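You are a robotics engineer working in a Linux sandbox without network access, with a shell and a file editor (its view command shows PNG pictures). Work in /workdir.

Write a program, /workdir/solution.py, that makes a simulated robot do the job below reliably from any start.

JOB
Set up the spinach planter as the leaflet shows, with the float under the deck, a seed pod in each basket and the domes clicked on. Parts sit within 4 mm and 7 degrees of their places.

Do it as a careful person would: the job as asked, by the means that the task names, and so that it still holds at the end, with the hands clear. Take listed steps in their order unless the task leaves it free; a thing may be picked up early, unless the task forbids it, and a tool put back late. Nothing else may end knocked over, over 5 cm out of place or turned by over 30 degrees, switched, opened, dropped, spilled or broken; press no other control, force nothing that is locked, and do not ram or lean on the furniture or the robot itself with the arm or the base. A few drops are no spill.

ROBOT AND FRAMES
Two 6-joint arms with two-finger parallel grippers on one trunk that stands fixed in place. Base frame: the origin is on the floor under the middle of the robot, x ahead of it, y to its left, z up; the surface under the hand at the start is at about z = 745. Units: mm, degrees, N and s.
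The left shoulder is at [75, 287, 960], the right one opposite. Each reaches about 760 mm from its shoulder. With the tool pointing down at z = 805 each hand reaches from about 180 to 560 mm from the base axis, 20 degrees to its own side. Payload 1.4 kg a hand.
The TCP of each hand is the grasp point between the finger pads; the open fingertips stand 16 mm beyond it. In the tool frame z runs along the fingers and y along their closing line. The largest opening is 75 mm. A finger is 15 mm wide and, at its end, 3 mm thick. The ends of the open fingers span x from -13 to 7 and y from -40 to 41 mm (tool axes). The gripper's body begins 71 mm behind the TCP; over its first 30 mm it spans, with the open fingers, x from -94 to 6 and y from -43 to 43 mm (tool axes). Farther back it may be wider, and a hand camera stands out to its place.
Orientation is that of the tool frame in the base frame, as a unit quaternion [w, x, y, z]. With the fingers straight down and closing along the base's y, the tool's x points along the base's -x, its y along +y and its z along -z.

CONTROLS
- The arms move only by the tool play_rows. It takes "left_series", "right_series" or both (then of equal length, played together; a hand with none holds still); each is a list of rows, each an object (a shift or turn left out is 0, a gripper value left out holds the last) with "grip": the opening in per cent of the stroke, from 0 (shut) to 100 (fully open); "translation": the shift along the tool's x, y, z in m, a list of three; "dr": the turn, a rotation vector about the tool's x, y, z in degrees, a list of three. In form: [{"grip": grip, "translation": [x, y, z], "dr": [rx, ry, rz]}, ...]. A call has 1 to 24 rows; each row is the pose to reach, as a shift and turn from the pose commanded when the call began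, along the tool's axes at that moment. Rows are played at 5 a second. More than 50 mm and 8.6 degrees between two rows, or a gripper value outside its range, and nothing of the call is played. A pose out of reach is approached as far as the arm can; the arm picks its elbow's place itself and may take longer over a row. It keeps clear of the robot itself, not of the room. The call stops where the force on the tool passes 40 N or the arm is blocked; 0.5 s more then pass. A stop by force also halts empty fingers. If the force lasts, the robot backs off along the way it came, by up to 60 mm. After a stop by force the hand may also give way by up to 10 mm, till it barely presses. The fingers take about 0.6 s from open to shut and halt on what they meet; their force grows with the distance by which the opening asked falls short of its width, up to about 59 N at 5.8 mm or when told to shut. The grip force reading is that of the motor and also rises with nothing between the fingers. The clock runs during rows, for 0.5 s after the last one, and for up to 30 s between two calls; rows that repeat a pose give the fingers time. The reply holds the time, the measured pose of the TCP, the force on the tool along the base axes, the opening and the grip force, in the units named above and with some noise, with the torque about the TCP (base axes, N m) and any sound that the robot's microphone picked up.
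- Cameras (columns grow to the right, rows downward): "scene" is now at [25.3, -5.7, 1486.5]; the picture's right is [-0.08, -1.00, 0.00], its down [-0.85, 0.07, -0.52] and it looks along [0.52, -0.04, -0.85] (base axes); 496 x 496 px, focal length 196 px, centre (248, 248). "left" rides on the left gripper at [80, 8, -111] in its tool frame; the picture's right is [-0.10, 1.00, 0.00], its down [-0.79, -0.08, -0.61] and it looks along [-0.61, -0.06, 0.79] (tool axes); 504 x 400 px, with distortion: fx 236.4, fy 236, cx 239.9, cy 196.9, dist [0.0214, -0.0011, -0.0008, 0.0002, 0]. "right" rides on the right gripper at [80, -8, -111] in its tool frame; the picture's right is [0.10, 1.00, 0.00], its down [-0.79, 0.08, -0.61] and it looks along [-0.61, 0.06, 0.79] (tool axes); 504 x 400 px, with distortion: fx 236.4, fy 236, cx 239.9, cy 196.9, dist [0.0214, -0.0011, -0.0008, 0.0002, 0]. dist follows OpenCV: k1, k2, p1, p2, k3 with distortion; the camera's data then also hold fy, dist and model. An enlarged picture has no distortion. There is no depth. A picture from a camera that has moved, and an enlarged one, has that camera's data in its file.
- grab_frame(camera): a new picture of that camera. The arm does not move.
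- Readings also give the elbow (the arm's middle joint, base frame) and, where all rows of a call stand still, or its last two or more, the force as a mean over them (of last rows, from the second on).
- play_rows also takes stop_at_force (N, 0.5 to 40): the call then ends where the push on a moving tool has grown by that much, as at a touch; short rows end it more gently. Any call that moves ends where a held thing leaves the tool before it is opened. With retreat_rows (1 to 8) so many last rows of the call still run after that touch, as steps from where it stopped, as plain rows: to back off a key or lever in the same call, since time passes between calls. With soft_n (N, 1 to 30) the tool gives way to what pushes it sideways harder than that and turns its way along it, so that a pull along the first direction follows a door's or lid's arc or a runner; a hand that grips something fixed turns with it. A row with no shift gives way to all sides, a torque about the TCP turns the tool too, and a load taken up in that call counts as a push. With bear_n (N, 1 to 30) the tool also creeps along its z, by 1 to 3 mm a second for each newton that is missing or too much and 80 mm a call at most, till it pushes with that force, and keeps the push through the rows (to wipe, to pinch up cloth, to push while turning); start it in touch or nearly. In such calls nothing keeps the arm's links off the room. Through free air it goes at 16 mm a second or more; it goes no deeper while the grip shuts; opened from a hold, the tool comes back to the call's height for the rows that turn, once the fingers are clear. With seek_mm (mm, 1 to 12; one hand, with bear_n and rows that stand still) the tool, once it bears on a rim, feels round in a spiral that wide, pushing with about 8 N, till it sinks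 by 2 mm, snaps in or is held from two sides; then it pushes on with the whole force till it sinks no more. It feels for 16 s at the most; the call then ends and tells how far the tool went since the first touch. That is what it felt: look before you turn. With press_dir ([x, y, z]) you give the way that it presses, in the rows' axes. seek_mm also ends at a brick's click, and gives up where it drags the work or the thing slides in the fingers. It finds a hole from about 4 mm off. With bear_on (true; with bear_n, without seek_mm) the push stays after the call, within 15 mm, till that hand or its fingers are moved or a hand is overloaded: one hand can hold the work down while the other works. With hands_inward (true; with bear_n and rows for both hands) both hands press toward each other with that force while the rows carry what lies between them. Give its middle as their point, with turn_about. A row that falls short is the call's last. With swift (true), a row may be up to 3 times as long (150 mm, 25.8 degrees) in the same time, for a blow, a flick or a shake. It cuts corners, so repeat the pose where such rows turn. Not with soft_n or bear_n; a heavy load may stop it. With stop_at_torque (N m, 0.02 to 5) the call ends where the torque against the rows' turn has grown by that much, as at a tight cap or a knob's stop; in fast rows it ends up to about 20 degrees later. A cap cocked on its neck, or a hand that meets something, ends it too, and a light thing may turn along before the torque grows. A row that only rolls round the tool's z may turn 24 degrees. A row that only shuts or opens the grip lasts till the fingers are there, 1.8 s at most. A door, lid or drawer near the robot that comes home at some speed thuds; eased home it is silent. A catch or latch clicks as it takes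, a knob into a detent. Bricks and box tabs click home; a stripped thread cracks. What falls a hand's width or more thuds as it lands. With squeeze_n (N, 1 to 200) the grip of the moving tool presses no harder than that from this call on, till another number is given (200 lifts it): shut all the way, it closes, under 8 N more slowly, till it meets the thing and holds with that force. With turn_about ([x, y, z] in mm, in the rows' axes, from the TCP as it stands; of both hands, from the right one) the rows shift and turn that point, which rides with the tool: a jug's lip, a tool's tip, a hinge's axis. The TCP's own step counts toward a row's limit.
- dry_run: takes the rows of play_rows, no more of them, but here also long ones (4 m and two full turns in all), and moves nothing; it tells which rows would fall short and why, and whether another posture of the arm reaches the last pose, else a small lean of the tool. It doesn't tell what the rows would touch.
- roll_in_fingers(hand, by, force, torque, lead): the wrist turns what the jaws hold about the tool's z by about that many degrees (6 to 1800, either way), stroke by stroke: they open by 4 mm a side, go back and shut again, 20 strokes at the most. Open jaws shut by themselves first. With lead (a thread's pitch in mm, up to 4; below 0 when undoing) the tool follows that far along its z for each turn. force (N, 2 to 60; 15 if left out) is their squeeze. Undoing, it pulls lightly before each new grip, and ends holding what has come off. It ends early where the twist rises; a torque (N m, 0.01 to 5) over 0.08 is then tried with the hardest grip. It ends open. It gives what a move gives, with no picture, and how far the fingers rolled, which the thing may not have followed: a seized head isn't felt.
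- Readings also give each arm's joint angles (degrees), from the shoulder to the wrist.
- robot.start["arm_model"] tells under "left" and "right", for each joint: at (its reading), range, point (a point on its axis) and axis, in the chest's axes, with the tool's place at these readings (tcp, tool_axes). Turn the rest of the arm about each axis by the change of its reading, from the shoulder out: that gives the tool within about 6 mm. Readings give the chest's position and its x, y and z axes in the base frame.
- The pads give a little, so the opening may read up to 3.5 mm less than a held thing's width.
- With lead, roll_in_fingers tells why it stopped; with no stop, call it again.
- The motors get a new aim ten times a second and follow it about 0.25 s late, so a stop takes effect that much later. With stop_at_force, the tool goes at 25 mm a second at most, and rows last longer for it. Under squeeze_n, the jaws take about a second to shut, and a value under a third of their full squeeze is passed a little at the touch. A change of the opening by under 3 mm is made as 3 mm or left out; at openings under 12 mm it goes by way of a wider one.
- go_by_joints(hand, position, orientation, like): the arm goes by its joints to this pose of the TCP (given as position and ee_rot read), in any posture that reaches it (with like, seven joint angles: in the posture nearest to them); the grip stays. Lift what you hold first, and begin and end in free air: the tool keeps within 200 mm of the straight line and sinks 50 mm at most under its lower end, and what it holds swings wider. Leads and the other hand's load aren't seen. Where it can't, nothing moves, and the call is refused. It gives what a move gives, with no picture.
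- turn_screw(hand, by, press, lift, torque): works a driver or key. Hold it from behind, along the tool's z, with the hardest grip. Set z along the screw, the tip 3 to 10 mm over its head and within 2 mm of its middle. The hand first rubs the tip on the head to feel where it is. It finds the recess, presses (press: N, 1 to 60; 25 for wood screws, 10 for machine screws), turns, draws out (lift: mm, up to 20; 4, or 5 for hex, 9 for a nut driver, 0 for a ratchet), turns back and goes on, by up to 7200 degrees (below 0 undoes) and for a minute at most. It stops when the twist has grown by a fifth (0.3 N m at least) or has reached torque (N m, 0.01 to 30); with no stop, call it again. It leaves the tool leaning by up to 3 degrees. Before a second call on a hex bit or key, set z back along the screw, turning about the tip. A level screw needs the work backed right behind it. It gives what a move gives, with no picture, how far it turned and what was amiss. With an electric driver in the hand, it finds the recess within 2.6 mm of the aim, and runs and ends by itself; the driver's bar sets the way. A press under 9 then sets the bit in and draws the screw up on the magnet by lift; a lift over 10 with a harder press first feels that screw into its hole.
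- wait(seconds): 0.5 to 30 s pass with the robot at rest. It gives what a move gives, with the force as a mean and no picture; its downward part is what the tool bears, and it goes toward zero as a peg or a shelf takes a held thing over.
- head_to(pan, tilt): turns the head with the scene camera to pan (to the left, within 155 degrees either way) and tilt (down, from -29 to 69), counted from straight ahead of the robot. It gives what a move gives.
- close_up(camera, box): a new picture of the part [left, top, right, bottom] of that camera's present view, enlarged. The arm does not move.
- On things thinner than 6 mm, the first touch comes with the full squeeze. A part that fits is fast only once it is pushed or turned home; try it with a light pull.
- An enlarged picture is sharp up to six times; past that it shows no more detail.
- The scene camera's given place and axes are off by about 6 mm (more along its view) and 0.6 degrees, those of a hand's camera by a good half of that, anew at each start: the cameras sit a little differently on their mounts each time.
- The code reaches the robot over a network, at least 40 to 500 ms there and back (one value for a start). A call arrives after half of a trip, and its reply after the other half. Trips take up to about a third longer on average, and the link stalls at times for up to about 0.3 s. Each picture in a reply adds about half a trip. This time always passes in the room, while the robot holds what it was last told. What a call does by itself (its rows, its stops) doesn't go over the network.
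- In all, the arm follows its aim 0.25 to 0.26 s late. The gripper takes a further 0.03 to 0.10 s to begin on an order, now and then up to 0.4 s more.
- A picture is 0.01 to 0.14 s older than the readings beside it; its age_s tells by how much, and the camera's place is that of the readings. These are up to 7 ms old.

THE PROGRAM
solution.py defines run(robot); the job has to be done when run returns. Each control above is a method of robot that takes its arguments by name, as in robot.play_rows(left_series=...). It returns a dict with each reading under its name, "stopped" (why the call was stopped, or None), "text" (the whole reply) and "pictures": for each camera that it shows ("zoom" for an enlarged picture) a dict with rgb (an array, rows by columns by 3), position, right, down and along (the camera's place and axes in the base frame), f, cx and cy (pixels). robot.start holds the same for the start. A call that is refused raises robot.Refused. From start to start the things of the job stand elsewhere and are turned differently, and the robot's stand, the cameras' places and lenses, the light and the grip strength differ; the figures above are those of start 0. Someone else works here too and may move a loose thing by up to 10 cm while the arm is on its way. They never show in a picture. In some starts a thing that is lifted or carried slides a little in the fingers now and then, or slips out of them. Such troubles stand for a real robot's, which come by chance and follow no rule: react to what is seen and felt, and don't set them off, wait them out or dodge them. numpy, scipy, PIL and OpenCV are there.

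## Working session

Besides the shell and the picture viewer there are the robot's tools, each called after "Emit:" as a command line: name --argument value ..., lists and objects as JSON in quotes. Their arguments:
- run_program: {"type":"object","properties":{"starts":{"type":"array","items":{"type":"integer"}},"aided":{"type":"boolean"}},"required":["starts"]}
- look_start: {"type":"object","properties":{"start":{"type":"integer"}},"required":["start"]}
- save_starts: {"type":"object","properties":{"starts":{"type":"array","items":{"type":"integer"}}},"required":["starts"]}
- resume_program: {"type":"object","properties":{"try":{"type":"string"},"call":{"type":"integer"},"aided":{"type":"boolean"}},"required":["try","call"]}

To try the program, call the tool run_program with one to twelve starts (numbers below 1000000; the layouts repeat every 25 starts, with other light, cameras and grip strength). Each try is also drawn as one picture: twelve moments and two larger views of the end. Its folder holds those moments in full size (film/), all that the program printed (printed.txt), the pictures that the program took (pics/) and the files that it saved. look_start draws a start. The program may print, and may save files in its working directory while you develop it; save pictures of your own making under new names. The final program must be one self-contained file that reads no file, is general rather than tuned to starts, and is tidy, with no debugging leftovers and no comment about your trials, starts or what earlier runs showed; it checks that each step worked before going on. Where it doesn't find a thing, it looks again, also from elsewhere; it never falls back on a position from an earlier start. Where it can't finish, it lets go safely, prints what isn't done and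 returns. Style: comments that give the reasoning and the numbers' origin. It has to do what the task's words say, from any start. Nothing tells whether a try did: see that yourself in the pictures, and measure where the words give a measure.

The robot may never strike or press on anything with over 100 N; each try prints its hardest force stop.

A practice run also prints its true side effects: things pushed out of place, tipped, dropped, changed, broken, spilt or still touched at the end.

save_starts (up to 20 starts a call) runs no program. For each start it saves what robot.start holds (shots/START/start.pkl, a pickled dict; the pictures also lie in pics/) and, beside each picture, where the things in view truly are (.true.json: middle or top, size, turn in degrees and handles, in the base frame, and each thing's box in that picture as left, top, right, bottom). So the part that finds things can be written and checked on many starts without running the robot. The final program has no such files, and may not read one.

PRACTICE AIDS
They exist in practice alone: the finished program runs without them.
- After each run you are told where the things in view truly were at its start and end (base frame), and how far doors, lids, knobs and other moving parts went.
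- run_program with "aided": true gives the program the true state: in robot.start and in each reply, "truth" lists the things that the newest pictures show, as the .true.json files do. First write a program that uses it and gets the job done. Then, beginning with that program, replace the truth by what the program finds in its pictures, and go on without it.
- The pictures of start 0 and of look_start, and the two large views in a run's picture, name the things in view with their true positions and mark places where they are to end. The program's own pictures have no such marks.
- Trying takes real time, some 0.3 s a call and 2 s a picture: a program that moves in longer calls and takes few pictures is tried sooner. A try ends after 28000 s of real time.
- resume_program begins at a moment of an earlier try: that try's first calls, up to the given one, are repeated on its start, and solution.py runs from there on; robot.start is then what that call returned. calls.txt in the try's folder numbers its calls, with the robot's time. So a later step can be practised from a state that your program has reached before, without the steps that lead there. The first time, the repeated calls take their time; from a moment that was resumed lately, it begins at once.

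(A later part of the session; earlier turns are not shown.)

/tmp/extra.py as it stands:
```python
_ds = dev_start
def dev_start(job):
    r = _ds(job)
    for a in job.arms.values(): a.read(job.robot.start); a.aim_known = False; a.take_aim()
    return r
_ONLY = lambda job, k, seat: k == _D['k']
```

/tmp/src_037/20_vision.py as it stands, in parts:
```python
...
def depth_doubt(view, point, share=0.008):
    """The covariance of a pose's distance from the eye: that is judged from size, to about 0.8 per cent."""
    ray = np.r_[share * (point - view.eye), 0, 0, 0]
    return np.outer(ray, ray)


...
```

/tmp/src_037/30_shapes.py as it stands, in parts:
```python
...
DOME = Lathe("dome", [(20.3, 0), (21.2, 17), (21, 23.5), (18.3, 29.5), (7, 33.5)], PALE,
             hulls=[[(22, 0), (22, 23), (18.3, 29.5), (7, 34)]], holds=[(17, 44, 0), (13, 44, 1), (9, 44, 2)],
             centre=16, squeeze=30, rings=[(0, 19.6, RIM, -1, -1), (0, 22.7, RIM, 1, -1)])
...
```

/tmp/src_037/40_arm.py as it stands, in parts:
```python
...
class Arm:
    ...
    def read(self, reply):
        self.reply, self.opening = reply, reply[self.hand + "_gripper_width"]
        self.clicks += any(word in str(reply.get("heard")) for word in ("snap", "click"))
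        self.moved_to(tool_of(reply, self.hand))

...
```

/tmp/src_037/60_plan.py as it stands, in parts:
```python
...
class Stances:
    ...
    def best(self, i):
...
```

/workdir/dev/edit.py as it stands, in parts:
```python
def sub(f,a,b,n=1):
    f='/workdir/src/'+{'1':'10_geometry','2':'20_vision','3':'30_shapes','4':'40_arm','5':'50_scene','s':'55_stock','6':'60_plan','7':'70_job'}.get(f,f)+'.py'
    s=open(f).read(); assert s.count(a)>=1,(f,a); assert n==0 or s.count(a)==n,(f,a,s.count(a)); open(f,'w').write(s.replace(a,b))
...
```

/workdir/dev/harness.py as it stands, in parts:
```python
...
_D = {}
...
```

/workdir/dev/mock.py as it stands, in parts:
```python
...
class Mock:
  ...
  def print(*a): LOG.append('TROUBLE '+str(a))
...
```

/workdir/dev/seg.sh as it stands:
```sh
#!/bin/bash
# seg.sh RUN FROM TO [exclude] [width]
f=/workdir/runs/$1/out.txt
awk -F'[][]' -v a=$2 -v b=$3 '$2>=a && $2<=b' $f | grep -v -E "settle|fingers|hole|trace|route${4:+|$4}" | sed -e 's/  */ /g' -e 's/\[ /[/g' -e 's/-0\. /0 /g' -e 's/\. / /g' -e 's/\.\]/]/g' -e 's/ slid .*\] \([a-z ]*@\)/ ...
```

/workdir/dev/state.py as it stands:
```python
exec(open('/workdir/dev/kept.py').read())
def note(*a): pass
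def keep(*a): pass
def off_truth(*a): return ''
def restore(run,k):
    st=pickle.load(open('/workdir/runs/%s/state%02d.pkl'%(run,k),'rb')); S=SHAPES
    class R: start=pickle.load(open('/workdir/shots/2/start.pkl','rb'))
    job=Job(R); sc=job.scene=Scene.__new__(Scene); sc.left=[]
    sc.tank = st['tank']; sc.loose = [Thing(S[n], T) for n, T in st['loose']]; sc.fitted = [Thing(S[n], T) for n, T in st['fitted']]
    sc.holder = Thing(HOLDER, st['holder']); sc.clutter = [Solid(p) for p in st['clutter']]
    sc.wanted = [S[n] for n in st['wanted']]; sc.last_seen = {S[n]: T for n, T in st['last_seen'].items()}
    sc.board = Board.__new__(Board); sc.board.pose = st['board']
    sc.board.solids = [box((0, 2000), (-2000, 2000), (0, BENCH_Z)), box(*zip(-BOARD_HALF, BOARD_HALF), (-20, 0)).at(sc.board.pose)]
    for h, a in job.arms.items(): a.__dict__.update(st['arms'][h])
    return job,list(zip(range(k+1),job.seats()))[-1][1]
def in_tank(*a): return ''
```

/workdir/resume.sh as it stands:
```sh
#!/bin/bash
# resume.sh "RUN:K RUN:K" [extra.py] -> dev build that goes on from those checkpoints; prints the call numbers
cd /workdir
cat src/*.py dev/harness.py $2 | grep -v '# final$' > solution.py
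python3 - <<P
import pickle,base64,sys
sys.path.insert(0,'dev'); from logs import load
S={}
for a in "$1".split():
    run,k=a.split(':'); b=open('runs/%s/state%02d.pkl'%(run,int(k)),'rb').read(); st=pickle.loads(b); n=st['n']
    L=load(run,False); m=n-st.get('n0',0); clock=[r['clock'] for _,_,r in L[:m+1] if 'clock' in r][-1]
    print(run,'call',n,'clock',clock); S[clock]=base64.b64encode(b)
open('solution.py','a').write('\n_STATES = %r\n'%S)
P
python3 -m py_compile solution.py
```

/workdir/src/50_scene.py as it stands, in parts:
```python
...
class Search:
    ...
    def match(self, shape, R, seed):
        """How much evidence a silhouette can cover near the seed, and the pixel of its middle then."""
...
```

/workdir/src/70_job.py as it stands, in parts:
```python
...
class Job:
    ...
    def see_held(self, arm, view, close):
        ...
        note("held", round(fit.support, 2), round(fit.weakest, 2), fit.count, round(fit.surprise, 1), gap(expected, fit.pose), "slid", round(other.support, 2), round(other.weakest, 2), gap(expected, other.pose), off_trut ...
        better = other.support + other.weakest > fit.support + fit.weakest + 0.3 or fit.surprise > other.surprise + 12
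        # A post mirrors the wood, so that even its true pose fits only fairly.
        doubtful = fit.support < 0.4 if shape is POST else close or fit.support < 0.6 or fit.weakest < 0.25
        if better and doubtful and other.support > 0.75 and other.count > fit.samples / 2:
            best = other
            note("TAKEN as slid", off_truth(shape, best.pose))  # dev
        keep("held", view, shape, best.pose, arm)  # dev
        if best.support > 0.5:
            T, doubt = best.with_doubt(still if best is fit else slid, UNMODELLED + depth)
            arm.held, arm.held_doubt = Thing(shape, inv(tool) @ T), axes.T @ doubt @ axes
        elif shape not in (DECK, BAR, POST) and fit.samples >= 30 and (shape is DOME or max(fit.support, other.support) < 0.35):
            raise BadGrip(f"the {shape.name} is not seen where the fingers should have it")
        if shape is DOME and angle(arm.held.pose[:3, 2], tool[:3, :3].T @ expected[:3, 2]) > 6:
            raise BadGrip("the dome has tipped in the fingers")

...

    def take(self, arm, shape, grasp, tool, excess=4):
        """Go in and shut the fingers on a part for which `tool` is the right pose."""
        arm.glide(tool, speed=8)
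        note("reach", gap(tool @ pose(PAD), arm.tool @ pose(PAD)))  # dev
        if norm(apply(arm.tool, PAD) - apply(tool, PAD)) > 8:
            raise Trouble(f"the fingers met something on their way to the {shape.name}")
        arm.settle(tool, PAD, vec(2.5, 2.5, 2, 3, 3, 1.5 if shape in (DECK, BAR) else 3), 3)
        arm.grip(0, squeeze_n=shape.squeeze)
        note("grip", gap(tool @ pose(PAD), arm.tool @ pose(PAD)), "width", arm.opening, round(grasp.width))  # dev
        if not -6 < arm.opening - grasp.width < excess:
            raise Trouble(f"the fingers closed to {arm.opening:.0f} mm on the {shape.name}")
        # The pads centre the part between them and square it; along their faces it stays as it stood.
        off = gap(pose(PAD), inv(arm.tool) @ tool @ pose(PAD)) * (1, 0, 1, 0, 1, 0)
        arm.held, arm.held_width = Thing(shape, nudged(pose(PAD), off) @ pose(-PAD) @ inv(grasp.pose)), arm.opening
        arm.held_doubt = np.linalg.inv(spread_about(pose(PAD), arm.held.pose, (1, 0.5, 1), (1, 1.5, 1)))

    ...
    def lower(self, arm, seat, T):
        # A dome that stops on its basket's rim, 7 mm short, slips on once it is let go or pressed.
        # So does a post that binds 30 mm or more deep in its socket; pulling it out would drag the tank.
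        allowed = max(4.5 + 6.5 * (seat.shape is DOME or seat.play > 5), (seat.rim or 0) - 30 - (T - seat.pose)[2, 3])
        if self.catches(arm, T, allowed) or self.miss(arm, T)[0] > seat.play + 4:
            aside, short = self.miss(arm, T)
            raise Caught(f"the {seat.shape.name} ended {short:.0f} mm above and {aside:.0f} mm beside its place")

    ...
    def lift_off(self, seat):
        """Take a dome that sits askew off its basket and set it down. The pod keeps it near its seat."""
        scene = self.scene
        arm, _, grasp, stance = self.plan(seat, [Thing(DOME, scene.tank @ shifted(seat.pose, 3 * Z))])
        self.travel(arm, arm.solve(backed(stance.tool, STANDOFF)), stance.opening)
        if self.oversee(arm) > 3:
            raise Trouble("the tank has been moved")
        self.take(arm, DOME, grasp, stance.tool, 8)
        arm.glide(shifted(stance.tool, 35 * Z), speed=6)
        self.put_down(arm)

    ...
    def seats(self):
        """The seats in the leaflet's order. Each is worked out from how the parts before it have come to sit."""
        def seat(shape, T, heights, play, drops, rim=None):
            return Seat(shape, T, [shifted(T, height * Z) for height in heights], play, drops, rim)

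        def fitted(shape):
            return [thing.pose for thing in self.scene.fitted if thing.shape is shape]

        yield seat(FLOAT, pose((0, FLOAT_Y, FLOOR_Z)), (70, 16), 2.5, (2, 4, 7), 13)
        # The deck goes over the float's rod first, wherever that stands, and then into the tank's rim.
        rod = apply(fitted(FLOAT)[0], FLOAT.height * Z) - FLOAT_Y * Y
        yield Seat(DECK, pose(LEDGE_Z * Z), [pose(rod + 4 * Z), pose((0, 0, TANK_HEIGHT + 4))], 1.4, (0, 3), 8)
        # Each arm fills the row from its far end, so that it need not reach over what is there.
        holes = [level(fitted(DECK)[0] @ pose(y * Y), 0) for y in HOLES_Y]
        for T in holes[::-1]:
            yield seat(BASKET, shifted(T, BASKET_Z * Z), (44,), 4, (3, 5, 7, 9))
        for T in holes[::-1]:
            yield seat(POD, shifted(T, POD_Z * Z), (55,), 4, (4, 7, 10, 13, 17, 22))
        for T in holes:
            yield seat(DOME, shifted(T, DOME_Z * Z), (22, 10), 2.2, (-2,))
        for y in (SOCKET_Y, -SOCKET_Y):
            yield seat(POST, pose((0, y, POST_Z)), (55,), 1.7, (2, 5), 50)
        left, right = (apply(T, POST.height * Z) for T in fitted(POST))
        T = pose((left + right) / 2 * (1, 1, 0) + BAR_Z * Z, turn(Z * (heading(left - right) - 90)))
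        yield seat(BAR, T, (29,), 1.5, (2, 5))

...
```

```bash
cd /workdir; cat > /tmp/dst.py <<'E'
import re,glob,numpy as np
rows=[]
for f in sorted(glob.glob('/workdir/runs/03[0-8]_*/out.txt')):
    L=open(f).read().split('\n'); run=f.split('/')[-2]
    last=None
    for i,l in enumerate(L):
        m=re.match(r'\[(\d+)\] lower \[\s*([-\d.]+)\s+([-\d.]+)\s*\] \[(.*?)\] dome@\[\s*([-\d.]+)\s+([-\d.]+)\s+([-\d.]+)\s*\] t(\d+)(?: ERR \[(.*?)\] t(\d+))?',l)
        if m and float(m[7])>840: last=m
        s=re.match(r'\[(\d+)\] seated dome \[(.*?)\] TRUE (.*)',l)
        if s and last:
            t=re.match(r'\(\(\[(.*?)\]\), (\d+)',s[3])
            touch=[x for x in L[i+1:i+14] if ' touch ' in x or 'wiggled' in x or ' push ' in x or ' seated ' in x]
            k=[n for n,x in enumerate(touch) if ' seated ' in x]; touch=touch[:k[0]] if k else touch
            rows.append((run,int(last[1]),float(last[3]),last[9] and np.round(np.array(last[9].split(),float),1).tolist(),t and (np.round(np.array(t[1].split(','),float)).tolist(),int(t[2])),'wiggled' in ' '.join(touch),' push ' in ' '.join(touch)))
            last=None
sh=np.array([r[2] for r in rows]); print(len(rows),np.histogram(sh,[-5,1,2,3,4,5,6,7,8,12]))
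for r in rows:
    if r[2]>4.5 or r[5] or (r[4] and r[4][1]>4): print(*r)
E
python3 /tmp/dst.py
```

```text
262 (array([  5,   0,   5,  47, 120,  39,  32,  11,   3]), array([-5,  1,  2,  3,  4,  5,  6,  7,  8, 12]))
032_start30 478 6.8 [-0.7, -56.0, 4.5] ([-1.0, 108.0, 104.0], 0) False True
032_start30 521 4.6 [-0.2, 0.6, -1.6] ([1.0, -5.0, 105.0], 0) False True
032_start31 431 4.7 [-0.6, -1.2, -1.6] ([1.0, 52.0, 105.0], 0) False True
032_start31 477 5.7 [-0.2, -56.3, 3.4] ([1.0, 51.0, 104.0], 0) False True
032_start31 516 6.6 [-0.2, -0.2, -1.6] ([1.0, -61.0, 105.0], 0) False True
032_start36 476 6.5 [1.1, 0.8, -1.7] ([0.0, 52.0, 105.0], 0) False True
032_start36 522 5.5 [-0.1, 2.5, 0.3] ([0.0, -4.0, 105.0], 0) False True
032_start38 405 5.0 [-0.5, -0.5, -0.2] ([1.0, 107.0, 105.0], 0) False True
032_start38 486 4.7 [-0.5, 0.1, -0.5] ([1.0, -6.0, 105.0], 0) False True
032_start38 529 5.1 [-0.2, -0.1, -1.1] ([1.0, -61.0, 105.0], 0) False True
032_start40 381 4.7 [-143.2, 369.8, 89.5] ([147.0, -259.0, 17.0], 0) False True
032_start40 499 5.7 [1.6, -2.4, -2.6] ([-1.0, -60.0, 105.0], 0) False True
033_start26 470 6.1 [0.9, 0.8, -2.1] ([0.0, -4.0, 105.0], 0) False True
033_start28 382 6.9 [0.7, -1.7, -1.3] ([1.0, 109.0, 105.0], 0) False True
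033_start28 476 4.8 [0.7, -0.7, -1.4] ([0.0, -3.0, 105.0], 0) False True
033_start39 475 6.5 [0.3, -56.8, 4.3] ([0.0, 108.0, 104.0], 0) False True
033_start42 496 4.9 [-0.8, 0.7, -0.4] ([1.0, -5.0, 105.0], 0) False True
033_start42 533 4.6 [-1.0, 1.6, -1.6] ([1.0, -62.0, 105.0], 0) False True
033_start43 379 6.1 [0.6, 0.8, -2.2] ([-1.0, 108.0, 105.0], 0) False True
033_start43 513 4.9 [0.2, 0.7, -1.3] ([-2.0, -61.0, 105.0], 0) False True
033_start52 619 4.7 [0.2, 1.0, -0.6] ([-1.0, -59.0, 105.0], 0) False True
033_start55 465 7.2 [0.3, -1.0, -1.1] ([-0.0, 109.0, 105.0], 0) False True
033_start55 516 6.9 [1.9, -55.7, 4.6] ([-0.0, 109.0, 104.0], 0) False True
033_start55 563 7.6 [-0.4, -0.1, -0.6] ([1.0, -4.0, 105.0], 0) False True
033_start55 634 6.1 [0.2, -1.3, -2.1] ([1.0, -61.0, 105.0], 0) False True
033_start57 373 4.7 [-62.1, 402.2, 89.4] ([64.0, -294.0, 17.0], 0) False True
033_start57 414 4.6 [-0.7, -1.2, -0.7] ([-0.0, 52.0, 105.0], 0) False True
033_start58 463 5.9 [0.6, -0.4, -2.3] ([1.0, -3.0, 105.0], 0) False True
033_start59 522 7.7 [-1.5, -0.2, -0.5] ([-7.0, 103.0, 105.0], 17) False True
033_start59 599 7.9 [0.1, 0.8, -1.3] ([0.0, 107.0, 105.0], 0) False True
033_start59 643 4.7 [-0.1, 1.1, -0.6] ([0.0, 52.0, 105.0], 0) False True
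033_start59 688 4.9 [-1.8, -54.2, 2.6] ([0.0, 52.0, 104.0], 0) False True
033_start59 735 4.7 [0.5, 0.5, -1.6] ([1.0, -60.0, 105.0], 0) False True
033_start60 604 7.1 [0.4, 0.6, -1.2] ([0.0, 51.0, 105.0], 0) False True
033_start60 655 6.0 [-0.6, 0.6, -0.2] ([-1.0, -6.0, 105.0], 0) False True
033_start60 735 7.8 [1.3, -55.9, 5.6] ([-1.0, -6.0, 104.0], 0) False True
033_start66 413 5.5 [28.0, 396.0, 90.3] ([-22.0, -288.0, 17.0], 0) False True
033_start66 539 4.7 [-1.3, 0.5, -0.5] ([0.0, -61.0, 105.0], 0) False True
034_start61 402 4.8 [-2.2, 0.7, -0.5] ([0.0, 106.0, 105.0], 0) False True
034_start61 442 5.1 [-1.4, 1.6, -1.1] ([-1.0, 51.0, 105.0], 0) False True
034_start61 483 6.8 [0.3, 1.8, -1.4] ([-1.0, -6.0, 105.0], 0) False True
034_start63 513 4.6 [-1.2, -0.6, -1.6] ([0.0, -60.0, 105.0], 0) False True
034_start64 396 6.4 [-0.2, -1.0, -1.9] ([3.0, 115.0, 106.0], 15) False True
034_start65 383 4.8 [-140.5, 369.9, 89.5] ([147.0, -259.0, 17.0], 0) False True
034_start65 502 4.6 [-0.9, -0.9, -0.7] ([0.0, -60.0, 105.0], 0) False True
034_start67 400 5.9 [-12.6, 389.9, 90.6] ([12.0, -282.0, 17.0], 0) False True
034_start67 522 4.6 [-1.4, 0.9, -0.6] ([1.0, -61.0, 105.0], 0) False True
034_start68 358 5.1 [-0.3, 0.4, -0.2] ([0.0, 108.0, 105.0], 0) False True
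034_start68 519 5.5 [-0.4, -1.5, -0.7] ([1.0, -60.0, 105.0], 0) False True
034_start75 394 4.6 [-0.7, 0.1, -1.7] ([-1.0, 108.0, 105.0], 0) False True
034_start75 442 5.2 [0.5, -0.1, -1.1] ([-1.0, 51.0, 105.0], 0) False True
034_start75 524 5.4 [0.8, -52.7, 3.2] ([-2.0, -6.0, 104.0], 0) False True
034_start76 380 7.3 [-1.5, 0.0, -0.9] ([1.0, 108.0, 105.0], 0) False True
034_start76 425 5.3 [0.2, -56.2, 3.1] ([1.0, 108.0, 104.0], 0) False True
034_start76 471 5.1 [-1.0, -1.2, -2.1] ([0.0, -5.0, 105.0], 0) False True
034_start77 412 5.7 [-0.2, -0.3, 0.5] ([-1.0, 108.0, 105.0], 0) False True
034_start80 547 5.0 [-0.2, -0.3, -0.3] ([1.0, -61.0, 105.0], 0) False True
034_start81 476 6.7 [0.1, -55.7, 4.5] ([-1.0, 108.0, 104.0], 0) False True
034_start81 527 4.9 [-0.6, 0.1, -1.4] ([0.0, -3.0, 105.0], 0) False True
035_start78 376 4.9 [0.4, 0.4, -2.3] ([1.0, 109.0, 105.0], 0) False True
035_start78 424 5.6 [0.8, 0.8, 0.4] ([0.0, 52.0, 105.0], 0) False True
035_start78 468 5.1 [-0.6, 1.0, -1.2] ([0.0, -3.0, 105.0], 0) False True
035_start82 459 5.0 [-66.0, 400.6, 89.8] ([64.0, -294.0, 17.0], 0) False True
035_start82 507 4.6 [-0.4, -0.2, -0.6] ([1.0, 51.0, 105.0], 0) False True
035_start82 585 4.6 [-0.9, 2.2, -0.6] ([0.0, -4.0, 105.0], 0) False True
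035_start83 503 6.9 [2.3, -54.1, 4.6] ([0.0, 51.0, 104.0], 0) False True
035_start84 555 4.8 [-0.5, 0.7, -0.5] ([-1.0, 52.0, 105.0], 0) False True
035_start84 594 4.9 [0.3, 1.0, -0.3] ([-1.0, -3.0, 105.0], 0) False True
035_start84 634 4.6 [-0.2, 0.3, -0.6] ([0.0, -60.0, 105.0], 0) False True
035_start85 526 6.1 [-3.3, -55.3, 3.8] ([1.0, -7.0, 104.0], 0) False True
035_start86 415 4.9 [-1.5, 0.5, -0.4] ([0.0, 108.0, 105.0], 0) False True
035_start86 499 4.9 [-0.4, -0.4, -0.3] ([-1.0, -4.0, 105.0], 0) False True
035_start87 401 5.7 [-1.4, -0.5, 0.4] ([1.0, 109.0, 105.0], 0) False True
035_start87 486 4.6 [-0.7, -55.5, 2.3] ([0.0, 52.0, 104.0], 0) False True
035_start87 527 6.8 [-0.6, 0.5, -1.5] ([0.0, -60.0, 105.0], 0) False True
035_start88 401 5.3 [-14.9, 360.5, 90.0] ([18.0, -251.0, 17.0], 0) False True
035_start88 495 4.8 [-0.9, -0.4, -1.4] ([-1.0, -3.0, 105.0], 0) False True
035_start89 367 4.8 [0.6, -0.9, -1.5] ([1.0, 109.0, 105.0], 0) False True
035_start89 492 4.9 [-1.4, -1.2, -0.4] ([0.0, -61.0, 105.0], 0) False True
035_start90 519 5.5 [-1.0, 0.3, -0.7] ([2.0, -62.0, 105.0], 0) False True
035_start91 455 5.4 [0.5, 1.3, -0.8] ([0.0, 52.0, 105.0], 0) False True
035_start92 495 6.0 [1.0, 1.4, -1.3] ([1.0, -3.0, 105.0], 0) False True
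035_start92 536 4.7 [-0.6, 0.4, -0.5] ([0.0, -60.0, 105.0], 0) False True
036_start100 365 4.6 [-0.6, 1.7, -1.7] ([-1.0, 107.0, 105.0], 0) False True
036_start100 412 4.8 [0.4, 0.5, -0.5] ([-1.0, 51.0, 105.0], 0) False True
036_start100 452 7.4 [0.4, 1.7, -0.8] ([0.0, -5.0, 105.0], 0) False True
036_start100 491 7.9 [2.3, -54.0, 5.7] ([0.0, -5.0, 104.0], 0) False True
036_start101 355 7.4 [-0.5, -0.2, -0.8] ([0.0, 106.0, 105.0], 0) False True
036_start101 443 6.1 [-2.2, -0.4, -2.1] ([0.0, -6.0, 105.0], 0) False True
036_start101 487 4.8 [-1.1, -0.4, -1.5] ([1.0, -61.0, 105.0], 0) False True
036_start102 401 6.5 [1.3, 0.8, -1.7] ([0.0, 106.0, 105.0], 0) False True
036_start102 483 6.2 [0.0, -57.0, 3.9] ([0.0, 52.0, 104.0], 0) False True
036_start102 565 5.0 [-1.1, 1.6, -1.3] ([1.0, -63.0, 105.0], 0) False True
036_start103 378 4.9 [-54.0, 352.4, 89.7] ([56.0, -245.0, 17.0], 0) False True
036_start103 423 4.6 [-1.0, 1.0, -1.7] ([1.0, 53.0, 105.0], 0) False True
036_start104 459 6.0 [-0.3, -1.9, -2.2] ([7.0, 47.0, 105.0], 16) True False
036_start104 510 5.2 [-1.3, 1.8, -0.0] ([1.0, 50.0, 105.0], 0) False True
036_start104 571 5.3 [-2.3, -54.3, 3.0] ([1.0, 50.0, 104.0], 0) False True
036_start104 621 4.6 [-1.4, 0.2, -0.7] ([-1.0, -60.0, 105.0], 0) False True
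036_start105 401 4.6 [-1.2, -1.2, -0.6] ([-1.0, 109.0, 105.0], 0) False True
036_start105 444 5.2 [-1.0, -1.6, -1.0] ([-1.0, 52.0, 105.0], 0) False True
036_start105 490 4.8 [-0.6, -55.6, 2.5] ([-1.0, 52.0, 104.0], 0) False True
036_start105 533 4.7 [-1.2, -0.2, -0.6] ([1.0, -61.0, 105.0], 0) False True
036_start107 371 6.6 [-62.3, 404.3, 91.4] ([64.0, -294.0, 17.0], 0) False True
036_start107 459 5.0 [0.6, -1.6, -1.2] ([1.0, -4.0, 105.0], 0) False True
036_start108 458 6.6 [0.2, -1.1, -1.6] ([-4.0, 114.0, 106.0], 15) True False
036_start108 522 6.3 [-1.5, -0.7, -2.0] ([-0.0, 105.0, 105.0], 0) False True
036_start108 708 5.0 [-1.2, -0.5, -0.3] ([-0.0, -62.0, 105.0], 0) False True
036_start109 464 4.8 [0.4, 1.5, -0.4] ([-1.0, 52.0, 105.0], 0) False True
036_start109 504 6.2 [1.3, 0.9, -1.1] ([-2.0, -3.0, 105.0], 0) False True
036_start109 543 4.7 [1.5, -0.3, -0.6] ([-1.0, -60.0, 105.0], 0) False True
036_start110 459 4.8 [-1.4, 0.1, -1.5] ([1.0, -6.0, 105.0], 0) False True
036_start91 401 5.7 [14.8, 393.8, 90.5] ([-22.0, -288.0, 17.0], 0) False True
036_start91 449 4.9 [-0.8, 0.1, -1.4] ([-1.0, 50.0, 105.0], 0) False True
036_start91 490 6.5 [0.7, -1.7, -1.8] ([0.0, -6.0, 105.0], 0) False True
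036_start91 536 4.7 [-1.3, 1.4, -1.6] ([-1.0, -62.0, 105.0], 0) False True
036_start93 420 6.1 [24.8, 352.8, 90.9] ([-25.0, -245.0, 17.0], 0) False True
036_start93 501 8.7 [0.4, -2.0, -0.6] ([0.0, -5.0, 105.0], 0) False True
036_start93 544 5.8 [0.0, -0.1, -0.4] ([-1.0, -61.0, 105.0], 0) False True
038_start21 484 5.9 [0.2, -0.4, -2.3] ([-1.0, 108.0, 105.0], 0) False True
038_start21 613 6.0 [-0.9, -2.0, -2.2] ([2.0, -68.0, 106.0], 15) True False
038_start44 499 4.8 [0.8, -0.9, -0.5] ([-1.0, -62.0, 105.0], 0) False True
038_start45 481 5.6 [-1.2, 1.1, -0.7] ([1.0, -5.0, 105.0], 0) False True
038_start45 523 4.8 [-1.5, -55.3, 2.5] ([1.0, -5.0, 104.0], 0) False True
038_start46 385 6.8 [-1.4, -0.1, -1.5] ([1.0, 107.0, 105.0], 0) False True
038_start47 409 6.7 [-0.9, 2.5, -1.5] ([0.0, 107.0, 105.0], 0) False True
038_start47 492 5.0 [-0.3, 0.7, -1.2] ([0.0, -4.0, 105.0], 0) False True
038_start48 372 8.0 [-0.1, -0.4, -0.3] ([1.0, 109.0, 105.0], 0) False True
038_start48 457 4.8 [-0.6, -55.3, 2.6] ([0.0, 51.0, 104.0], 0) False True
038_start49 389 5.4 [-0.4, 0.9, -0.9] ([0.0, 108.0, 105.0], 0) False True
038_start49 478 4.7 [-0.3, 0.2, -1.5] ([-1.0, -4.0, 105.0], 0) False True
038_start49 564 5.5 [0.1, 1.5, -1.8] ([1.0, -63.0, 105.0], 0) False True
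038_start70 480 6.3 [0.2, 0.8, -2.0] ([0.0, -4.0, 105.0], 0) False True
038_start70 520 6.9 [-0.5, -55.9, 4.7] ([0.0, -4.0, 104.0], 0) False True
038_start71 472 7.4 [1.1, -55.7, 5.1] ([0.0, 108.0, 104.0], 0) False True
038_start71 568 9.2 [-0.9, -5.8, 0.9] ([0.0, 5.0, 105.0], 16) False True
038_start71 645 4.9 [-0.4, 0.1, -0.3] ([-1.0, -6.0, 105.0], 0) False True
038_start72 446 4.8 [-0.8, 0.5, -1.5] ([0.0, 52.0, 105.0], 0) False True
038_start72 484 5.0 [0.1, 1.0, -1.3] ([1.0, -5.0, 105.0], 0) False True
038_start72 529 5.2 [-0.6, -54.2, 3.0] ([1.0, -4.0, 104.0], 0) False True
038_start73 484 4.9 [-1.2, -0.2, -1.3] ([-1.0, -5.0, 105.0], 0) False True
```

```bash
cd /workdir; grep -n "\.rim\b" src/*.py | cut -c1-120; grep -n "Seat = " -B6 -A2 src/60_plan.py; grep -n "def grip" -A22 src/40_arm.py; grep -n "def follow" -A62 src/40_arm.py
```

```text
src/70_job.py:399:        allowed = max(4.5 + 6.5 * (seat.shape is DOME or seat.play > 5), (seat.rim or 0) - 30 - (T - s
src/70_job.py:450:        if seat.rim:
src/70_job.py:451:            past = shifted(seat.pose, max(seat.rim - 6, drop) * Z)
src/70_job.py:454:            if seat.rim - 14 > drop:  # a post that gets so deep is in its socket, and the hand follow
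src/70_job.py:455:                self.lower(arm, seat._replace(play=6), shifted(seat.pose, (seat.rim - 14) * Z))
10-TRUNK = [box((-150, 90), (-90, 90), (0, 1600)), box((-150, 168), (-460, 460), (0, 858))] \
11-    + [cone([(68, 0), (68, 1020)]).at(pose(BASE[hand] * (1, 1, 0))) for hand in HANDS]
12-
13-# A place in the planter: its pose in the tank's frame, the poses above it at which the part is
14-# lined up on its way in, by how much it may be off sideways there, and from how high it may be let go.
15-# A tight one also has the height of the rim on which the part can catch.
16:Seat = namedtuple("Seat", "shape pose gates play drops rim", defaults=[None])
17-Stance = namedtuple("Stance", "cost tool opening")
18-NOWHERE = Stance(np.inf, None, None)
324:    def grip(self, *openings, **options):
325-        """Move the fingers. The aims first go back to where the joints are, or these would creep meanwhile."""
326-        self.load = self.bearing(self.q, 0)
327-        self.play([self.q + self.load])
328-        for _ in range(3):
329-            self.send([{"grip": float(np.clip(opening / 0.75, 0, 100))} for opening in openings], **options)
330-            openings, force = openings[-1:], self.reply[self.hand + "_gripper_force"]
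331-            note("fingers", openings, self.opening, force)  # dev
332-            if abs(self.opening - openings[0]) < 2 or force > 0.5 * min(options.get("squeeze_n", 40), 40):
333-                return
263:    def follow(self, path, grip=None, push=0.0, rest=1, extra=0.0):
264-        """Bring the joints along a path, each aimed ahead of its motion by what friction costs it."""
265-        aims, at, way = [], self.angles, np.clip((self.aim - self.load - self.angles) / LEAD, -1, 1)
266-        for q, force in zip(path, np.broadcast_to(push, len(path))):
267-            moving = abs(q - at) > 0.1
268-            way, at = np.where(moving, np.sign(q - at), way), np.where(moving, q, at)
269-            self.load = self.bearing(q, force)
270-            aims.append(at + way * (LEAD + extra * moving) + self.load)
271-        self.play(aims + aims[-1:] * rest, grip)
272-
273-    def paced(self, corners, speed):
274-        """Rows along straight lines in joint space, easing in and out; speed in mm a row."""
275-        corners = np.array(corners)
276-        fine = np.vstack([np.linspace(a, b, 2 + int(abs(b - a).max() / 8)) for a, b in zip(corners, corners[1:])])
277-        tools = np.array([forward(self.hand, q)[:3, 3] for q in fine])
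278-        # A row may turn by 8.6 degrees and shift by 50 mm, so a degree counts as 6 mm.
279-        steps = np.maximum(np.linalg.norm(np.diff(tools, axis=0), axis=1), 6 * abs(np.diff(fine, axis=0)).max(1))
280-        length = np.r_[0, np.cumsum(steps)]
281-        n = int(length[-1] / speed) + 2
282-        rate = np.minimum(1.0, np.minimum(np.arange(n) + 1, n - np.arange(n)) / 2)
283-        at = np.cumsum(rate) / rate.sum() * length[-1]
284-        return list(np.column_stack([np.interp(at, length, fine[:, j]) for j in range(6)]))
285-
286-    def straight(self, A, B, speed):
287-        """The joint path that takes the tool straight from A to B, slowing down at the end."""
288-        step = gap(A, B)
289-        n = int(max(norm(step[:3]), 3 * norm(step[3:])) / speed) + 1
290-        excess = 0.5 - min(self.slack(self.roughly(A)), 0)  # a joint may stand at the very end of its range
291-        return [self.solve(nudged(A, step * s), excess) for s in np.r_[np.arange(1, n), n - 0.4, n] / n]
292-
293-    def glide(self, *poses, speed=12.0, **options):
294-        poses = (self.tool,) + poses
295-        self.follow(sum((self.straight(A, B, speed) for A, B in zip(poses, poses[1:])), []), **options)
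296-
297-    def back_off(self, mm):
298-        """Draw the hand back along its fingers, by so much or as far as the joints allow."""
299-        goals = [backed(self.tool, part) for part in np.linspace(mm, 0, 8)]
300-        self.glide(next((T for T in goals if self.slack(self.roughly(T)) > 1), goals[-1]))
301-
302-    def settle(self, T, point, tolerance, tries=6):
303-        """Nudge joints till a point of the tool frame is where T has it, within six tolerances.
304-
305-        A joint sticks till it jumps by a quarter of a degree, and lands to 0.17 degrees. So as few
306-        as will do are moved, and one that has stuck is aimed farther ahead the next time.
307-        """
308-        extra = np.zeros(6)
309-        for _ in range(tries):
310-            miss = gap(self.tool @ pose(point), T @ pose(point)) / tolerance
311-            if norm(miss) < 1:
312-                return
313-            J, options, before = self.leverage(self.q, point) / tolerance[:, None], [], self.angles
314-            for joints in (list(c) for n in range(1, 7) for c in combinations(range(6), n)):
315-                step = np.zeros(6)
316-                step[joints] = np.linalg.solve(J[:, joints].T @ J[:, joints] + 0.05 * np.eye(len(joints)), J[:, joints].T @ miss)
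317-                step = np.sign(step) * np.maximum(abs(step), 0.25)
318-                options.append((norm(miss - J @ step) ** 2 + (0.17 * norm(J[:, joints])) ** 2, step))
319-            step = min(options, key=lambda option: option[0])[1]
320-            self.follow([before + step], rest=0, extra=extra)
321-            extra = np.where((step != 0) & ((self.angles - before) * np.sign(step) < 0.08), extra + 0.15, 0.0)
322-            note("settle", miss * tolerance, step, self.angles - before)  # dev
323-
324-    def grip(self, *openings, **options):
325-        """Move the fingers. The aims first go back to where the joints are, or these would creep meanwhile."""
```

```bash
cd /workdir; cat /tmp/h3.py; ls -la /tmp/domes_held.pkl
```

```text
exec(open('/workdir/dev/state.py').read())
from multiprocessing import Pool
D=pickle.load(open('/tmp/domes_held.pkl','rb'))
class A: pass
def one(d):
    v=View(d['pic']); v.pose=d['pose']; v.fingers=[s.at(d['tool']) for s in hand_solids(d['opening'])]
    tool=d['tool']; model=Rim(d['held'][1,:2]); error=0.3
    expected, axes, pad = tool @ d['held'], np.kron(np.eye(2), tool[:3, :3]), tool @ pose(PAD)
    still = axes @ d['doubt'] @ axes.T + np.linalg.inv(spread(error, error / 5))
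    depth = depth_doubt(v, expected[:3, 3])+ np.linalg.inv(spread(0.8, 1.3))
    still = still + axes @ np.diag(vec(2.5, 0, 2.5, 0, 0, 0) ** 2) @ axes.T
    fit = Fit(v, model, expected, np.linalg.inv(still + depth), reaches=(5, 3, 2, 2))
    true=apply(d['T'],(0,0,16.75))-d['e']
    out=[fit.support,fit.weakest,fit.samples,fit.surprise]
    out+=list(apply(expected,(0,0,16.75))-true)
    for share in (0.008,0.02,0.04,0.1):
        T,_=fit.with_doubt(still,UNMODELLED+depth_doubt(v,expected[:3,3],share)+np.linalg.inv(spread(0.8, 1.3)))
        out+=list(apply(T,(0,0,16.75))-true)
    return out
D=[d for d in D if not np.isnan(d['e']).any() and norm(d['e0'])<20 and d['t']<30]
with Pool(2) as p: R=np.array(p.map(one,D))
print(len(R))
for lo,hi in ((0,.15),(.15,.3),(.3,.45),(.45,.6),(.6,.75),(.75,1.1)):
    m=(R[:,1]>=lo)&(R[:,1]<hi)
    h=[np.hypot(R[m,k],R[m,k+1]) for k in range(4,19,3)]
    print(lo,hi,m.sum(),'support %.2f'%R[m,0].mean(),' | '.join('%.2f max %.1f'%(np.sqrt((x**2).mean()),x.max()) for x in h))
for d,r in zip(D,R):
    if r[1]<0.35: print(d['run'],d['n'],r[:4].round(2),r[4:7].round(1),r[7:10].round(1),r[13:16].round(1),'used',d['e'].round(1))
-rw-r--r-- 1 agent agent 178486522 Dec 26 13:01 /tmp/domes_held.pkl
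```

```bash
cd /workdir; python3 - <<'E'
exec(open('/workdir/dev/edit.py').read())
sub('7','''        if best.support > 0.5:
            T, doubt =''','''        if shape is DOME and best.weakest < 0.3:  # with one side of its rim lost against white, its size says little
            depth = depth + depth_doubt(view, expected[:3, 3], 0.03)
        if best.support > 0.5:
            T, doubt =''')
sub('7','''(22, 10), 2.2, (-2,))''','''(22, 10), 2.2, (-2,), 6)''')
sub('7','''        # A dome that stops on its basket's rim, 7 mm short, slips on once it is let go or pressed.
''','''        # A dome that still stops on its basket's rim, 7 mm short, mostly slips on once it is let go or pressed.
''')
sub('7','''    def take(self, arm, shape, grasp, tool, excess=4):''','''    def take(self, arm, shape, grasp, tool, excess=4, squeeze=None):''')
sub('7','''squeeze_n=shape.squeeze)''','''squeeze_n=squeeze or shape.squeeze)''')
sub('7','''        self.take(arm, DOME, grasp, stance.tool, 8)
''','''        self.take(arm, DOME, grasp, stance.tool, 8, squeeze=8)  # pinched hard, it would clamp the basket's neck
''')
E
cat dev/edit.py | head -20; ./resume.sh "038_start21:13"; grep -n -E "^ *(62[3-7]) " runs/038_start21/calls.txt | cut -c1-120; sed -n 1,3p runs/038_start21/calls.txt | cut -c1-120;  sed -n 622,628p runs/038_start21/calls.txt | cut -c1-120
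```

```text
def sub(f,a,b,n=1):
    f='/workdir/src/'+{'1':'10_geometry','2':'20_vision','3':'30_shapes','4':'40_arm','5':'50_scene','s':'55_stock','6':'60_plan','7':'70_job'}.get(f,f)+'.py'
    s=open(f).read(); assert s.count(a)>=1,(f,a); assert n==0 or s.count(a)==n,(f,a,s.count(a)); open(f,'w').write(s.replace(a,b))
def between(f,a,b,new):
    """replace from the start of a up to (not including) b"""
    g='/workdir/src/'+{'1':'10_geometry','2':'20_vision','3':'30_shapes','4':'40_arm','5':'50_scene','s':'55_stock','6':'60_plan','7':'70_job'}.get(f,f)+'.py'
    s=open(g).read(); assert s.count(a)==1,(a,s.count(a)); i=s.index(a); j=s.index(b,i) if b else len(s); open(g,'w').write(s[:i]+new+s[j:])
038_start21 call 586 clock 1047.2
623:623 1101.2 s play_rows
624:624 1105.9 s play_rows
625:625 1107.4 s play_rows
626:626 1109.0 s play_rows
627:627 1111.4 s play_rows
1 4.1 s play_rows
2 8.6 s play_rows
3 9.8 s head_to
622 1099.6 s play_rows
623 1101.2 s play_rows
624 1105.9 s play_rows
625 1107.4 s play_rows
626 1109.0 s play_rows
627 1111.4 s play_rows
628 1111.7 s close_up
```

Emit:
resume_program --try "038_start21" --call 617 --aided true

```text
start 21: the program ran to its end; ended at 1281 s after 127 calls; force stops 0; side effects: none; picture: runs/039_start21/film.png
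truly, at the start (base frame, mm): water float middle [630.0, -383.0, 792.0], turned 101.0 degrees; planter deck middle [516.0, 20.0, 775.0], turned -90.0 degrees; net basket middle [565.0, 427.0, 762.0], turned -139.0 degrees; spinach seed pod middle [489.0, 438.0, 776.0], turned -44.0 degrees; net basket middle [322.0, 279.0, 772.0], turned -4.0 degrees; spinach seed pod middle [547.0, 248.0, 788.0], turned 75.0 degrees; net basket middle [484.0, 250.0, 784.0], turned -73.0 degrees; spinach seed pod middle [660.0, 298.0, 788.0], turned 25.0 degrees; net basket middle [467.0, 341.0, 784.0], turned -39.0 degrees; spinach seed pod middle [558.0, 334.0, 788.0], turned -13.0 degrees; lamp post middle [616.0, -228.0, 857.0], turned -90.0 degrees; lamp post middle [616.0, -302.0, 857.0], turned -90.0 degrees; grow light bar middle [611.0, 20.0, 776.0], turned -90.0 degrees; grow dome middle [392.0, -238.0, 774.0], turned 92.0 degrees; grow dome middle [363.0, -334.0, 774.0], turned 76.0 degrees; grow dome middle [538.0, -329.0, 774.0], turned 74.0 degrees
truly, at the end (base frame, mm): water float middle [416.0, -95.0, 808.0], turned -154.0 degrees; planter deck middle [416.0, 20.0, 827.0], turned -90.0 degrees; net basket middle [416.0, 128.0, 822.0], turned 117.0 degrees; spinach seed pod middle [416.0, -42.0, 830.0], turned -69.0 degrees; net basket middle [417.0, 16.0, 822.0], turned -4.0 degrees; spinach seed pod middle [417.0, 73.0, 830.0], turned 31.0 degrees; net basket middle [417.0, 72.0, 822.0], turned -57.0 degrees; spinach seed pod middle [416.0, 129.0, 830.0], turned -20.0 degrees; net basket middle [416.0, -42.0, 822.0], turned 39.0 degrees; spinach seed pod middle [417.0, 16.0, 830.0], turned -56.0 degrees; lamp post middle [416.0, -144.0, 877.0], turned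 -60.0 degrees; lamp post middle [416.0, 184.0, 877.0], turned -45.0 degrees; grow light bar middle [416.0, 21.0, 972.0], turned -90.0 degrees; grow dome middle [416.0, -42.0, 861.0], turned 86.0 degrees; grow dome middle [416.0, 128.0, 861.0], turned 95.0 degrees; grow dome middle [417.0, 72.0, 861.0], turned 104.0 degrees
The planter is set up.
```

```bash
cd /workdir; dev/seg.sh 039_start21 0 62 "survey|held|plan|again|close|rim|bearings|lined|reach" 150
```

```text
[1] ===== 13 dome cpu 1
[2] basket 0.63 [0.5 0.6 0 0.1 -0.1 0 ] (([1.1, -60 , 65 ]), 0, 37.0)
[2] seated dome [0.1599999964237213, -0.03999999910593033, 0.4000000059604645] TRUE (([2.1, -68 , 106 ]), 15, 86.0)
[7] touch right [36 43 63 66 2 8] [0.4 0.3 4.7 0.1 -0.2 0 ] (([2.1, -68 , 106 ]), 15, 86.0)
[8] wiggled [-0.3 2.5 4.3 0.4 -0.2 0.2] None
[9] touch right [36 43 64 65 2 8] [1 1.4 2 0.4 -0.5 -0.1] (([0.1, -61 , 105 ]), 0, 86.0)
[10] HEARD snap None
[10] push 15 [0.3 0.9 -0.7 0.2 -0.2 0 ] [-1.0, -0.4, 17.7] dome@[419 -40 861] t0 ERR [0.4 1.1 -0.2] t0
[14] basket 0.45 [-1.2 -1.3 0 0.1 -0.2 0 ] (([0 , -61.8, 65 ]), 0, 39.0)
[14] seated dome [0.1899999976158142, 0.029999999329447746, 0.3700000047683716] TRUE (([0 , -61.8, 104 ]), 0, 86.0)
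[14] ===== 14 post cpu 2
[15] seated post 0.04 0.01 2 0.5 [0.5 -1 0 0.4 0.2 0 ] 1.1 TRUE (([199.8, -247.9, 100 ]), 0, -90.0)
[21] edges post 0.81 0.6 38 [-1.2 1 0.3 -0.2 -0.3 0 ] post@[621 -300 857] t0 ERR [-0.7 -0.7 0.3] t0
[21] cap 0 0 [0 0 0 0 0 0] post@[622 -301 857] t0 ERR [1 -2 0] t0
[26] grip [-0.7 1 1.2 0 0.2 0.1] width 12.6 14
[28] SLIDE post [1.8 -2.8 -3.3] [415.0, 181.0, 947.0] 1
[31] place q [49 45 55 35 -19 -15] (1.9999999999999858, 30)
[38] lower [1 1] [3.3, 2.7, 0.3] post@[417 186 922] t0 ERR [-1.1 2.1 1 ] t0
[39] lower [0.3 0.1] [3.2, 1.6, 0.5] post@[417 185 913] t0 ERR [-0.1 1.7 0.1] t0
[40] lower [0.7 0.2] [0.5, 0.3, 1.4] post@[416 186 879] t0 ERR [-0.6 1.8 0.2] t0
[46] seated post 0.76 0.49 34 0.4 [-0.2 0 0 -0.1 -0.3 0 ] 0.2 TRUE (([0.2, 164.2, 120 ]), 0, -45.0)
[46] ===== 15 post cpu 3
[47] seated post 0.11 0.04 5 1.0 [0 -1.2 0 -0.6 0.5 0 ] 1.2 TRUE (([199.6, -248.1, 100 ]), 0, -90.0)
[53] edges post 0.71 0.46 35 [-2.1 0.6 1.8 0.1 -0.3 0 ] post@[620 -227 859] t0 ERR [-1.1 -1.6 1.8] t0
[53] cap 0 0 [0 0 0 0 0 0] post@[622 -227 857] t0 ERR [1.5 -2 0 ] t0
[58] grip [-0.9 -0.1 0.5 0 0.4 0 ] width 12.6 14
[62] place q [7 42 58 76 -47 -78] (2.0000000000000426, 30)
```

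```bash
cd /workdir; cat > /tmp/x.py <<'E'
_ONLY = lambda job, k, seat: k == 13
_ch = Job.click_home
def _click(self, seat, allowed):
    _D['c'] = _D.get('c', 0) + 1
    return _ch(self, seat, -10 if _D['c'] <= 2 else allowed)
Job.click_home = _click
E
./resume.sh "038_start21:13" /tmp/x.py
```

```text
038_start21 call 586 clock 1047.2
```

Emit:
resume_program --try "038_start21" --call 617 --aided true

```text
start 21: the program ran to its end; ended at 1310 s after 129 calls; force stops 0; side effects: none; picture: runs/040_start21/film.png
truly, at the start (base frame, mm): water float middle [630.0, -383.0, 792.0], turned 101.0 degrees; planter deck middle [516.0, 20.0, 775.0], turned -90.0 degrees; net basket middle [565.0, 427.0, 762.0], turned -139.0 degrees; spinach seed pod middle [489.0, 438.0, 776.0], turned -44.0 degrees; net basket middle [322.0, 279.0, 772.0], turned -4.0 degrees; spinach seed pod middle [547.0, 248.0, 788.0], turned 75.0 degrees; net basket middle [484.0, 250.0, 784.0], turned -73.0 degrees; spinach seed pod middle [660.0, 298.0, 788.0], turned 25.0 degrees; net basket middle [467.0, 341.0, 784.0], turned -39.0 degrees; spinach seed pod middle [558.0, 334.0, 788.0], turned -13.0 degrees; lamp post middle [616.0, -228.0, 857.0], turned -90.0 degrees; lamp post middle [616.0, -302.0, 857.0], turned -90.0 degrees; grow light bar middle [611.0, 20.0, 776.0], turned -90.0 degrees; grow dome middle [392.0, -238.0, 774.0], turned 92.0 degrees; grow dome middle [363.0, -334.0, 774.0], turned 76.0 degrees; grow dome middle [538.0, -329.0, 774.0], turned 74.0 degrees
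truly, at the end (base frame, mm): water float middle [416.0, -95.0, 808.0], turned -154.0 degrees; planter deck middle [416.0, 21.0, 827.0], turned -90.0 degrees; net basket middle [416.0, 128.0, 822.0], turned 117.0 degrees; spinach seed pod middle [418.0, -39.0, 830.0], turned -58.0 degrees; net basket middle [417.0, 17.0, 822.0], turned -3.0 degrees; spinach seed pod middle [417.0, 73.0, 830.0], turned 31.0 degrees; net basket middle [417.0, 73.0, 822.0], turned -57.0 degrees; spinach seed pod middle [416.0, 129.0, 830.0], turned -20.0 degrees; net basket middle [418.0, -39.0, 822.0], turned 45.0 degrees; spinach seed pod middle [417.0, 17.0, 830.0], turned -56.0 degrees; lamp post middle [616.0, -228.0, 857.0], turned -90.0 degrees; lamp post middle [616.0, -302.0, 857.0], turned -90.0 degrees; grow light bar middle [611.0, 20.0, 776.0], turned -90.0 degrees; grow dome middle [418.0, -39.0, 861.0], turned 140.0 degrees; grow dome middle [416.0, 128.0, 861.0], turned 95.0 degrees; grow dome middle [417.0, 73.0, 861.0], turned 104.0 degrees
Giving up: not enough values to unpack (expected 2, got 0).
Not done: post, post, light bar
```

```bash
cd /workdir; dev/seg.sh 040_start21 0 200 "survey|held|plan|again|close|rim|bearings|lined|reach|place" 130
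```

```text
[1] ===== 13 dome cpu 0
[2] basket 0.6 [0.4 0.7 0 0.2 -0.1 0 ] (([1.1, -60 , 65 ]), 0, 37.0)
[2] seated dome [0.17000000178813934, -0.029999999329447746, 0.38999998569488525] TRUE (([2.1, -68 , 106 ]), 15, 86.0)
[7] touch right [36 43 63 66 2 8] [1.1 0.6 4.6 0.2 -0.4 0.1] (([2.1, -68 , 106 ]), 15, 86.0)
[8] wiggled [1.6 2.9 7.1 1 -0.6 0.2] None
[9] touch right [36 43 63 65 2 8] [2.5 2.6 4.9 0.9 -0.9 0.1] (([3.1, -65 , 107 ]), 9, 91.0)
[15] grip [0.2 -0.4 0.9 0 0.1 0 ] width 42.5 44
[19] lower [0.8 0 ] [-1.6, 0.7, 0.4] dome@[390 -310 778] t0 ERR [-2.7 -3 2.8] t0
[25] basket 0.96 [1.3 0.2 0 0 -0.4 0 ] (([2., -60., 65]), 0, 45.0)
[25] seated dome [-0.38999998569488525, -0.8700000047683716, 0.8500000238418579] TRUE (([1.1, 53 , 104 ]), 0, 104.0)
[36] grip [-0.6 0.7 0.4 0 0.2 0.1] width 41.4 44
[50] lower [0.7 3.3] [0.9, 0.9, 0.8] dome@[422 -39 874] t0 ERR [0.6 -0.5 -2 ] t0
[53] lower [0.6 0.8] [0.7, -0.1, 4.0] dome@[421 -40 862] t0 ERR [-0.3 -0.5 -2.5] t0
[54] lower [0.7 3.1] [2.3, 3.2, 1.4] dome@[421 -40 862] t0 ERR [0 0.1 -2.1] t0
[59] basket 0.37 [0.5 -0.5 0 -0.1 -0.2 0 ] (([2., -60., 65]), 0, 45.0)
[59] seated dome [0.18000000715255737, 0.0, 0.18000000715255737] TRUE (([2., -60., 105]), 0, 139.0)
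[64] touch right [36 43 63 65 2 8] [-0.4 1.2 2.2 0.2 -0.1 -0.1] (([2., -60., 105]), 0, 139.0)
[65] wiggled [-0.6 2 4.5 0.6 -0.3 0.1] None
[66] touch right [36 43 64 65 2 8] [0.6 1.5 2.3 0.5 -0.4 0.1] (([2., -62., 105]), 0, 140.0)
[72] grip [-0.3 1 1.8 0.1 0 -0.2] width 42.5 44
[74] SLIDE dome [-0.4 3.7 4.6] [388.0, -310.0, 803.0] 0
[76] lower [0.1 2.3] [1.7, 0.1, 3.4] dome@[390 -310 780] t0 ERR [-3 -1 6.1] t0
[81] basket 0.95 [-0.3 -1.2 0 0.2 -0.2 0 ] (([1., -61., 65]), 0, 45.0)
[81] seated dome [-0.38999998569488525, -0.8500000238418579, 0.8100000023841858] TRUE (([1.1, 53 , 104 ]), 0, 104.0)
[91] grip [-0.8 0.5 0.2 -0.1 0.1 0.2] width 41.8 44
[106] lower [1 -2.2] [-1.5, -0.2, -0.1] dome@[420 -41 869] t0 ERR [-0.8 -2.9 -1.5] t1
[110] lower [1.1 4.7] [-0.7, 1.0, 3.1] dome@[422 -40 865] t0 ERR [-1.4 -2.7 -1.6] t1
[111] wiggled [0.9 1.3 5.1 0.6 -0.5 -0.3] dome@[422 -39 866] t1 ERR [-1.1 -2 -1.2] t1
[112] lower [2 6.7] [-0.9, -1.3, 3.3] dome@[422 -39 865] t1 ERR [-1.4 -1.7 -1.5] t1
[117] basket 0.36 [1 1.8 0 -0.5 0 0 ] (([2., -59., 65]), 0, 45.0)
[117] seated dome [0.1899999976158142, 0.019999999552965164, 0.10000000149011612] TRUE (([2., -59., 105]), 0, 140.0)
[122] touch right [36 43 64 65 2 8] [-0.6 0.4 2.1 0.1 -0.2 0.1] (([2., -59., 105]), 0, 140.0)
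[123] HEARD snap None
[123] push 15 [-1 0 -0.7 0.1 0.1 0.2] [-0.1, 0.1, 17.7] dome@[419 -40 861] t0 ERR [-1.5 -1.9 -0.2] t0
[127] basket 0.4 [1.6 0.4 0 -0.2 0.2 0 ] (([2., -59., 65]), 0, 45.0)
[127] seated dome [0.1899999976158142, 0.019999999552965164, 0.10000000149011612] TRUE (([2., -59., 104]), 0, 140.0)
[127] PRINT Giving up: not enough values to unpack (expected 2, got 0).
[127] PRINT Not done: post, post, light bar
```

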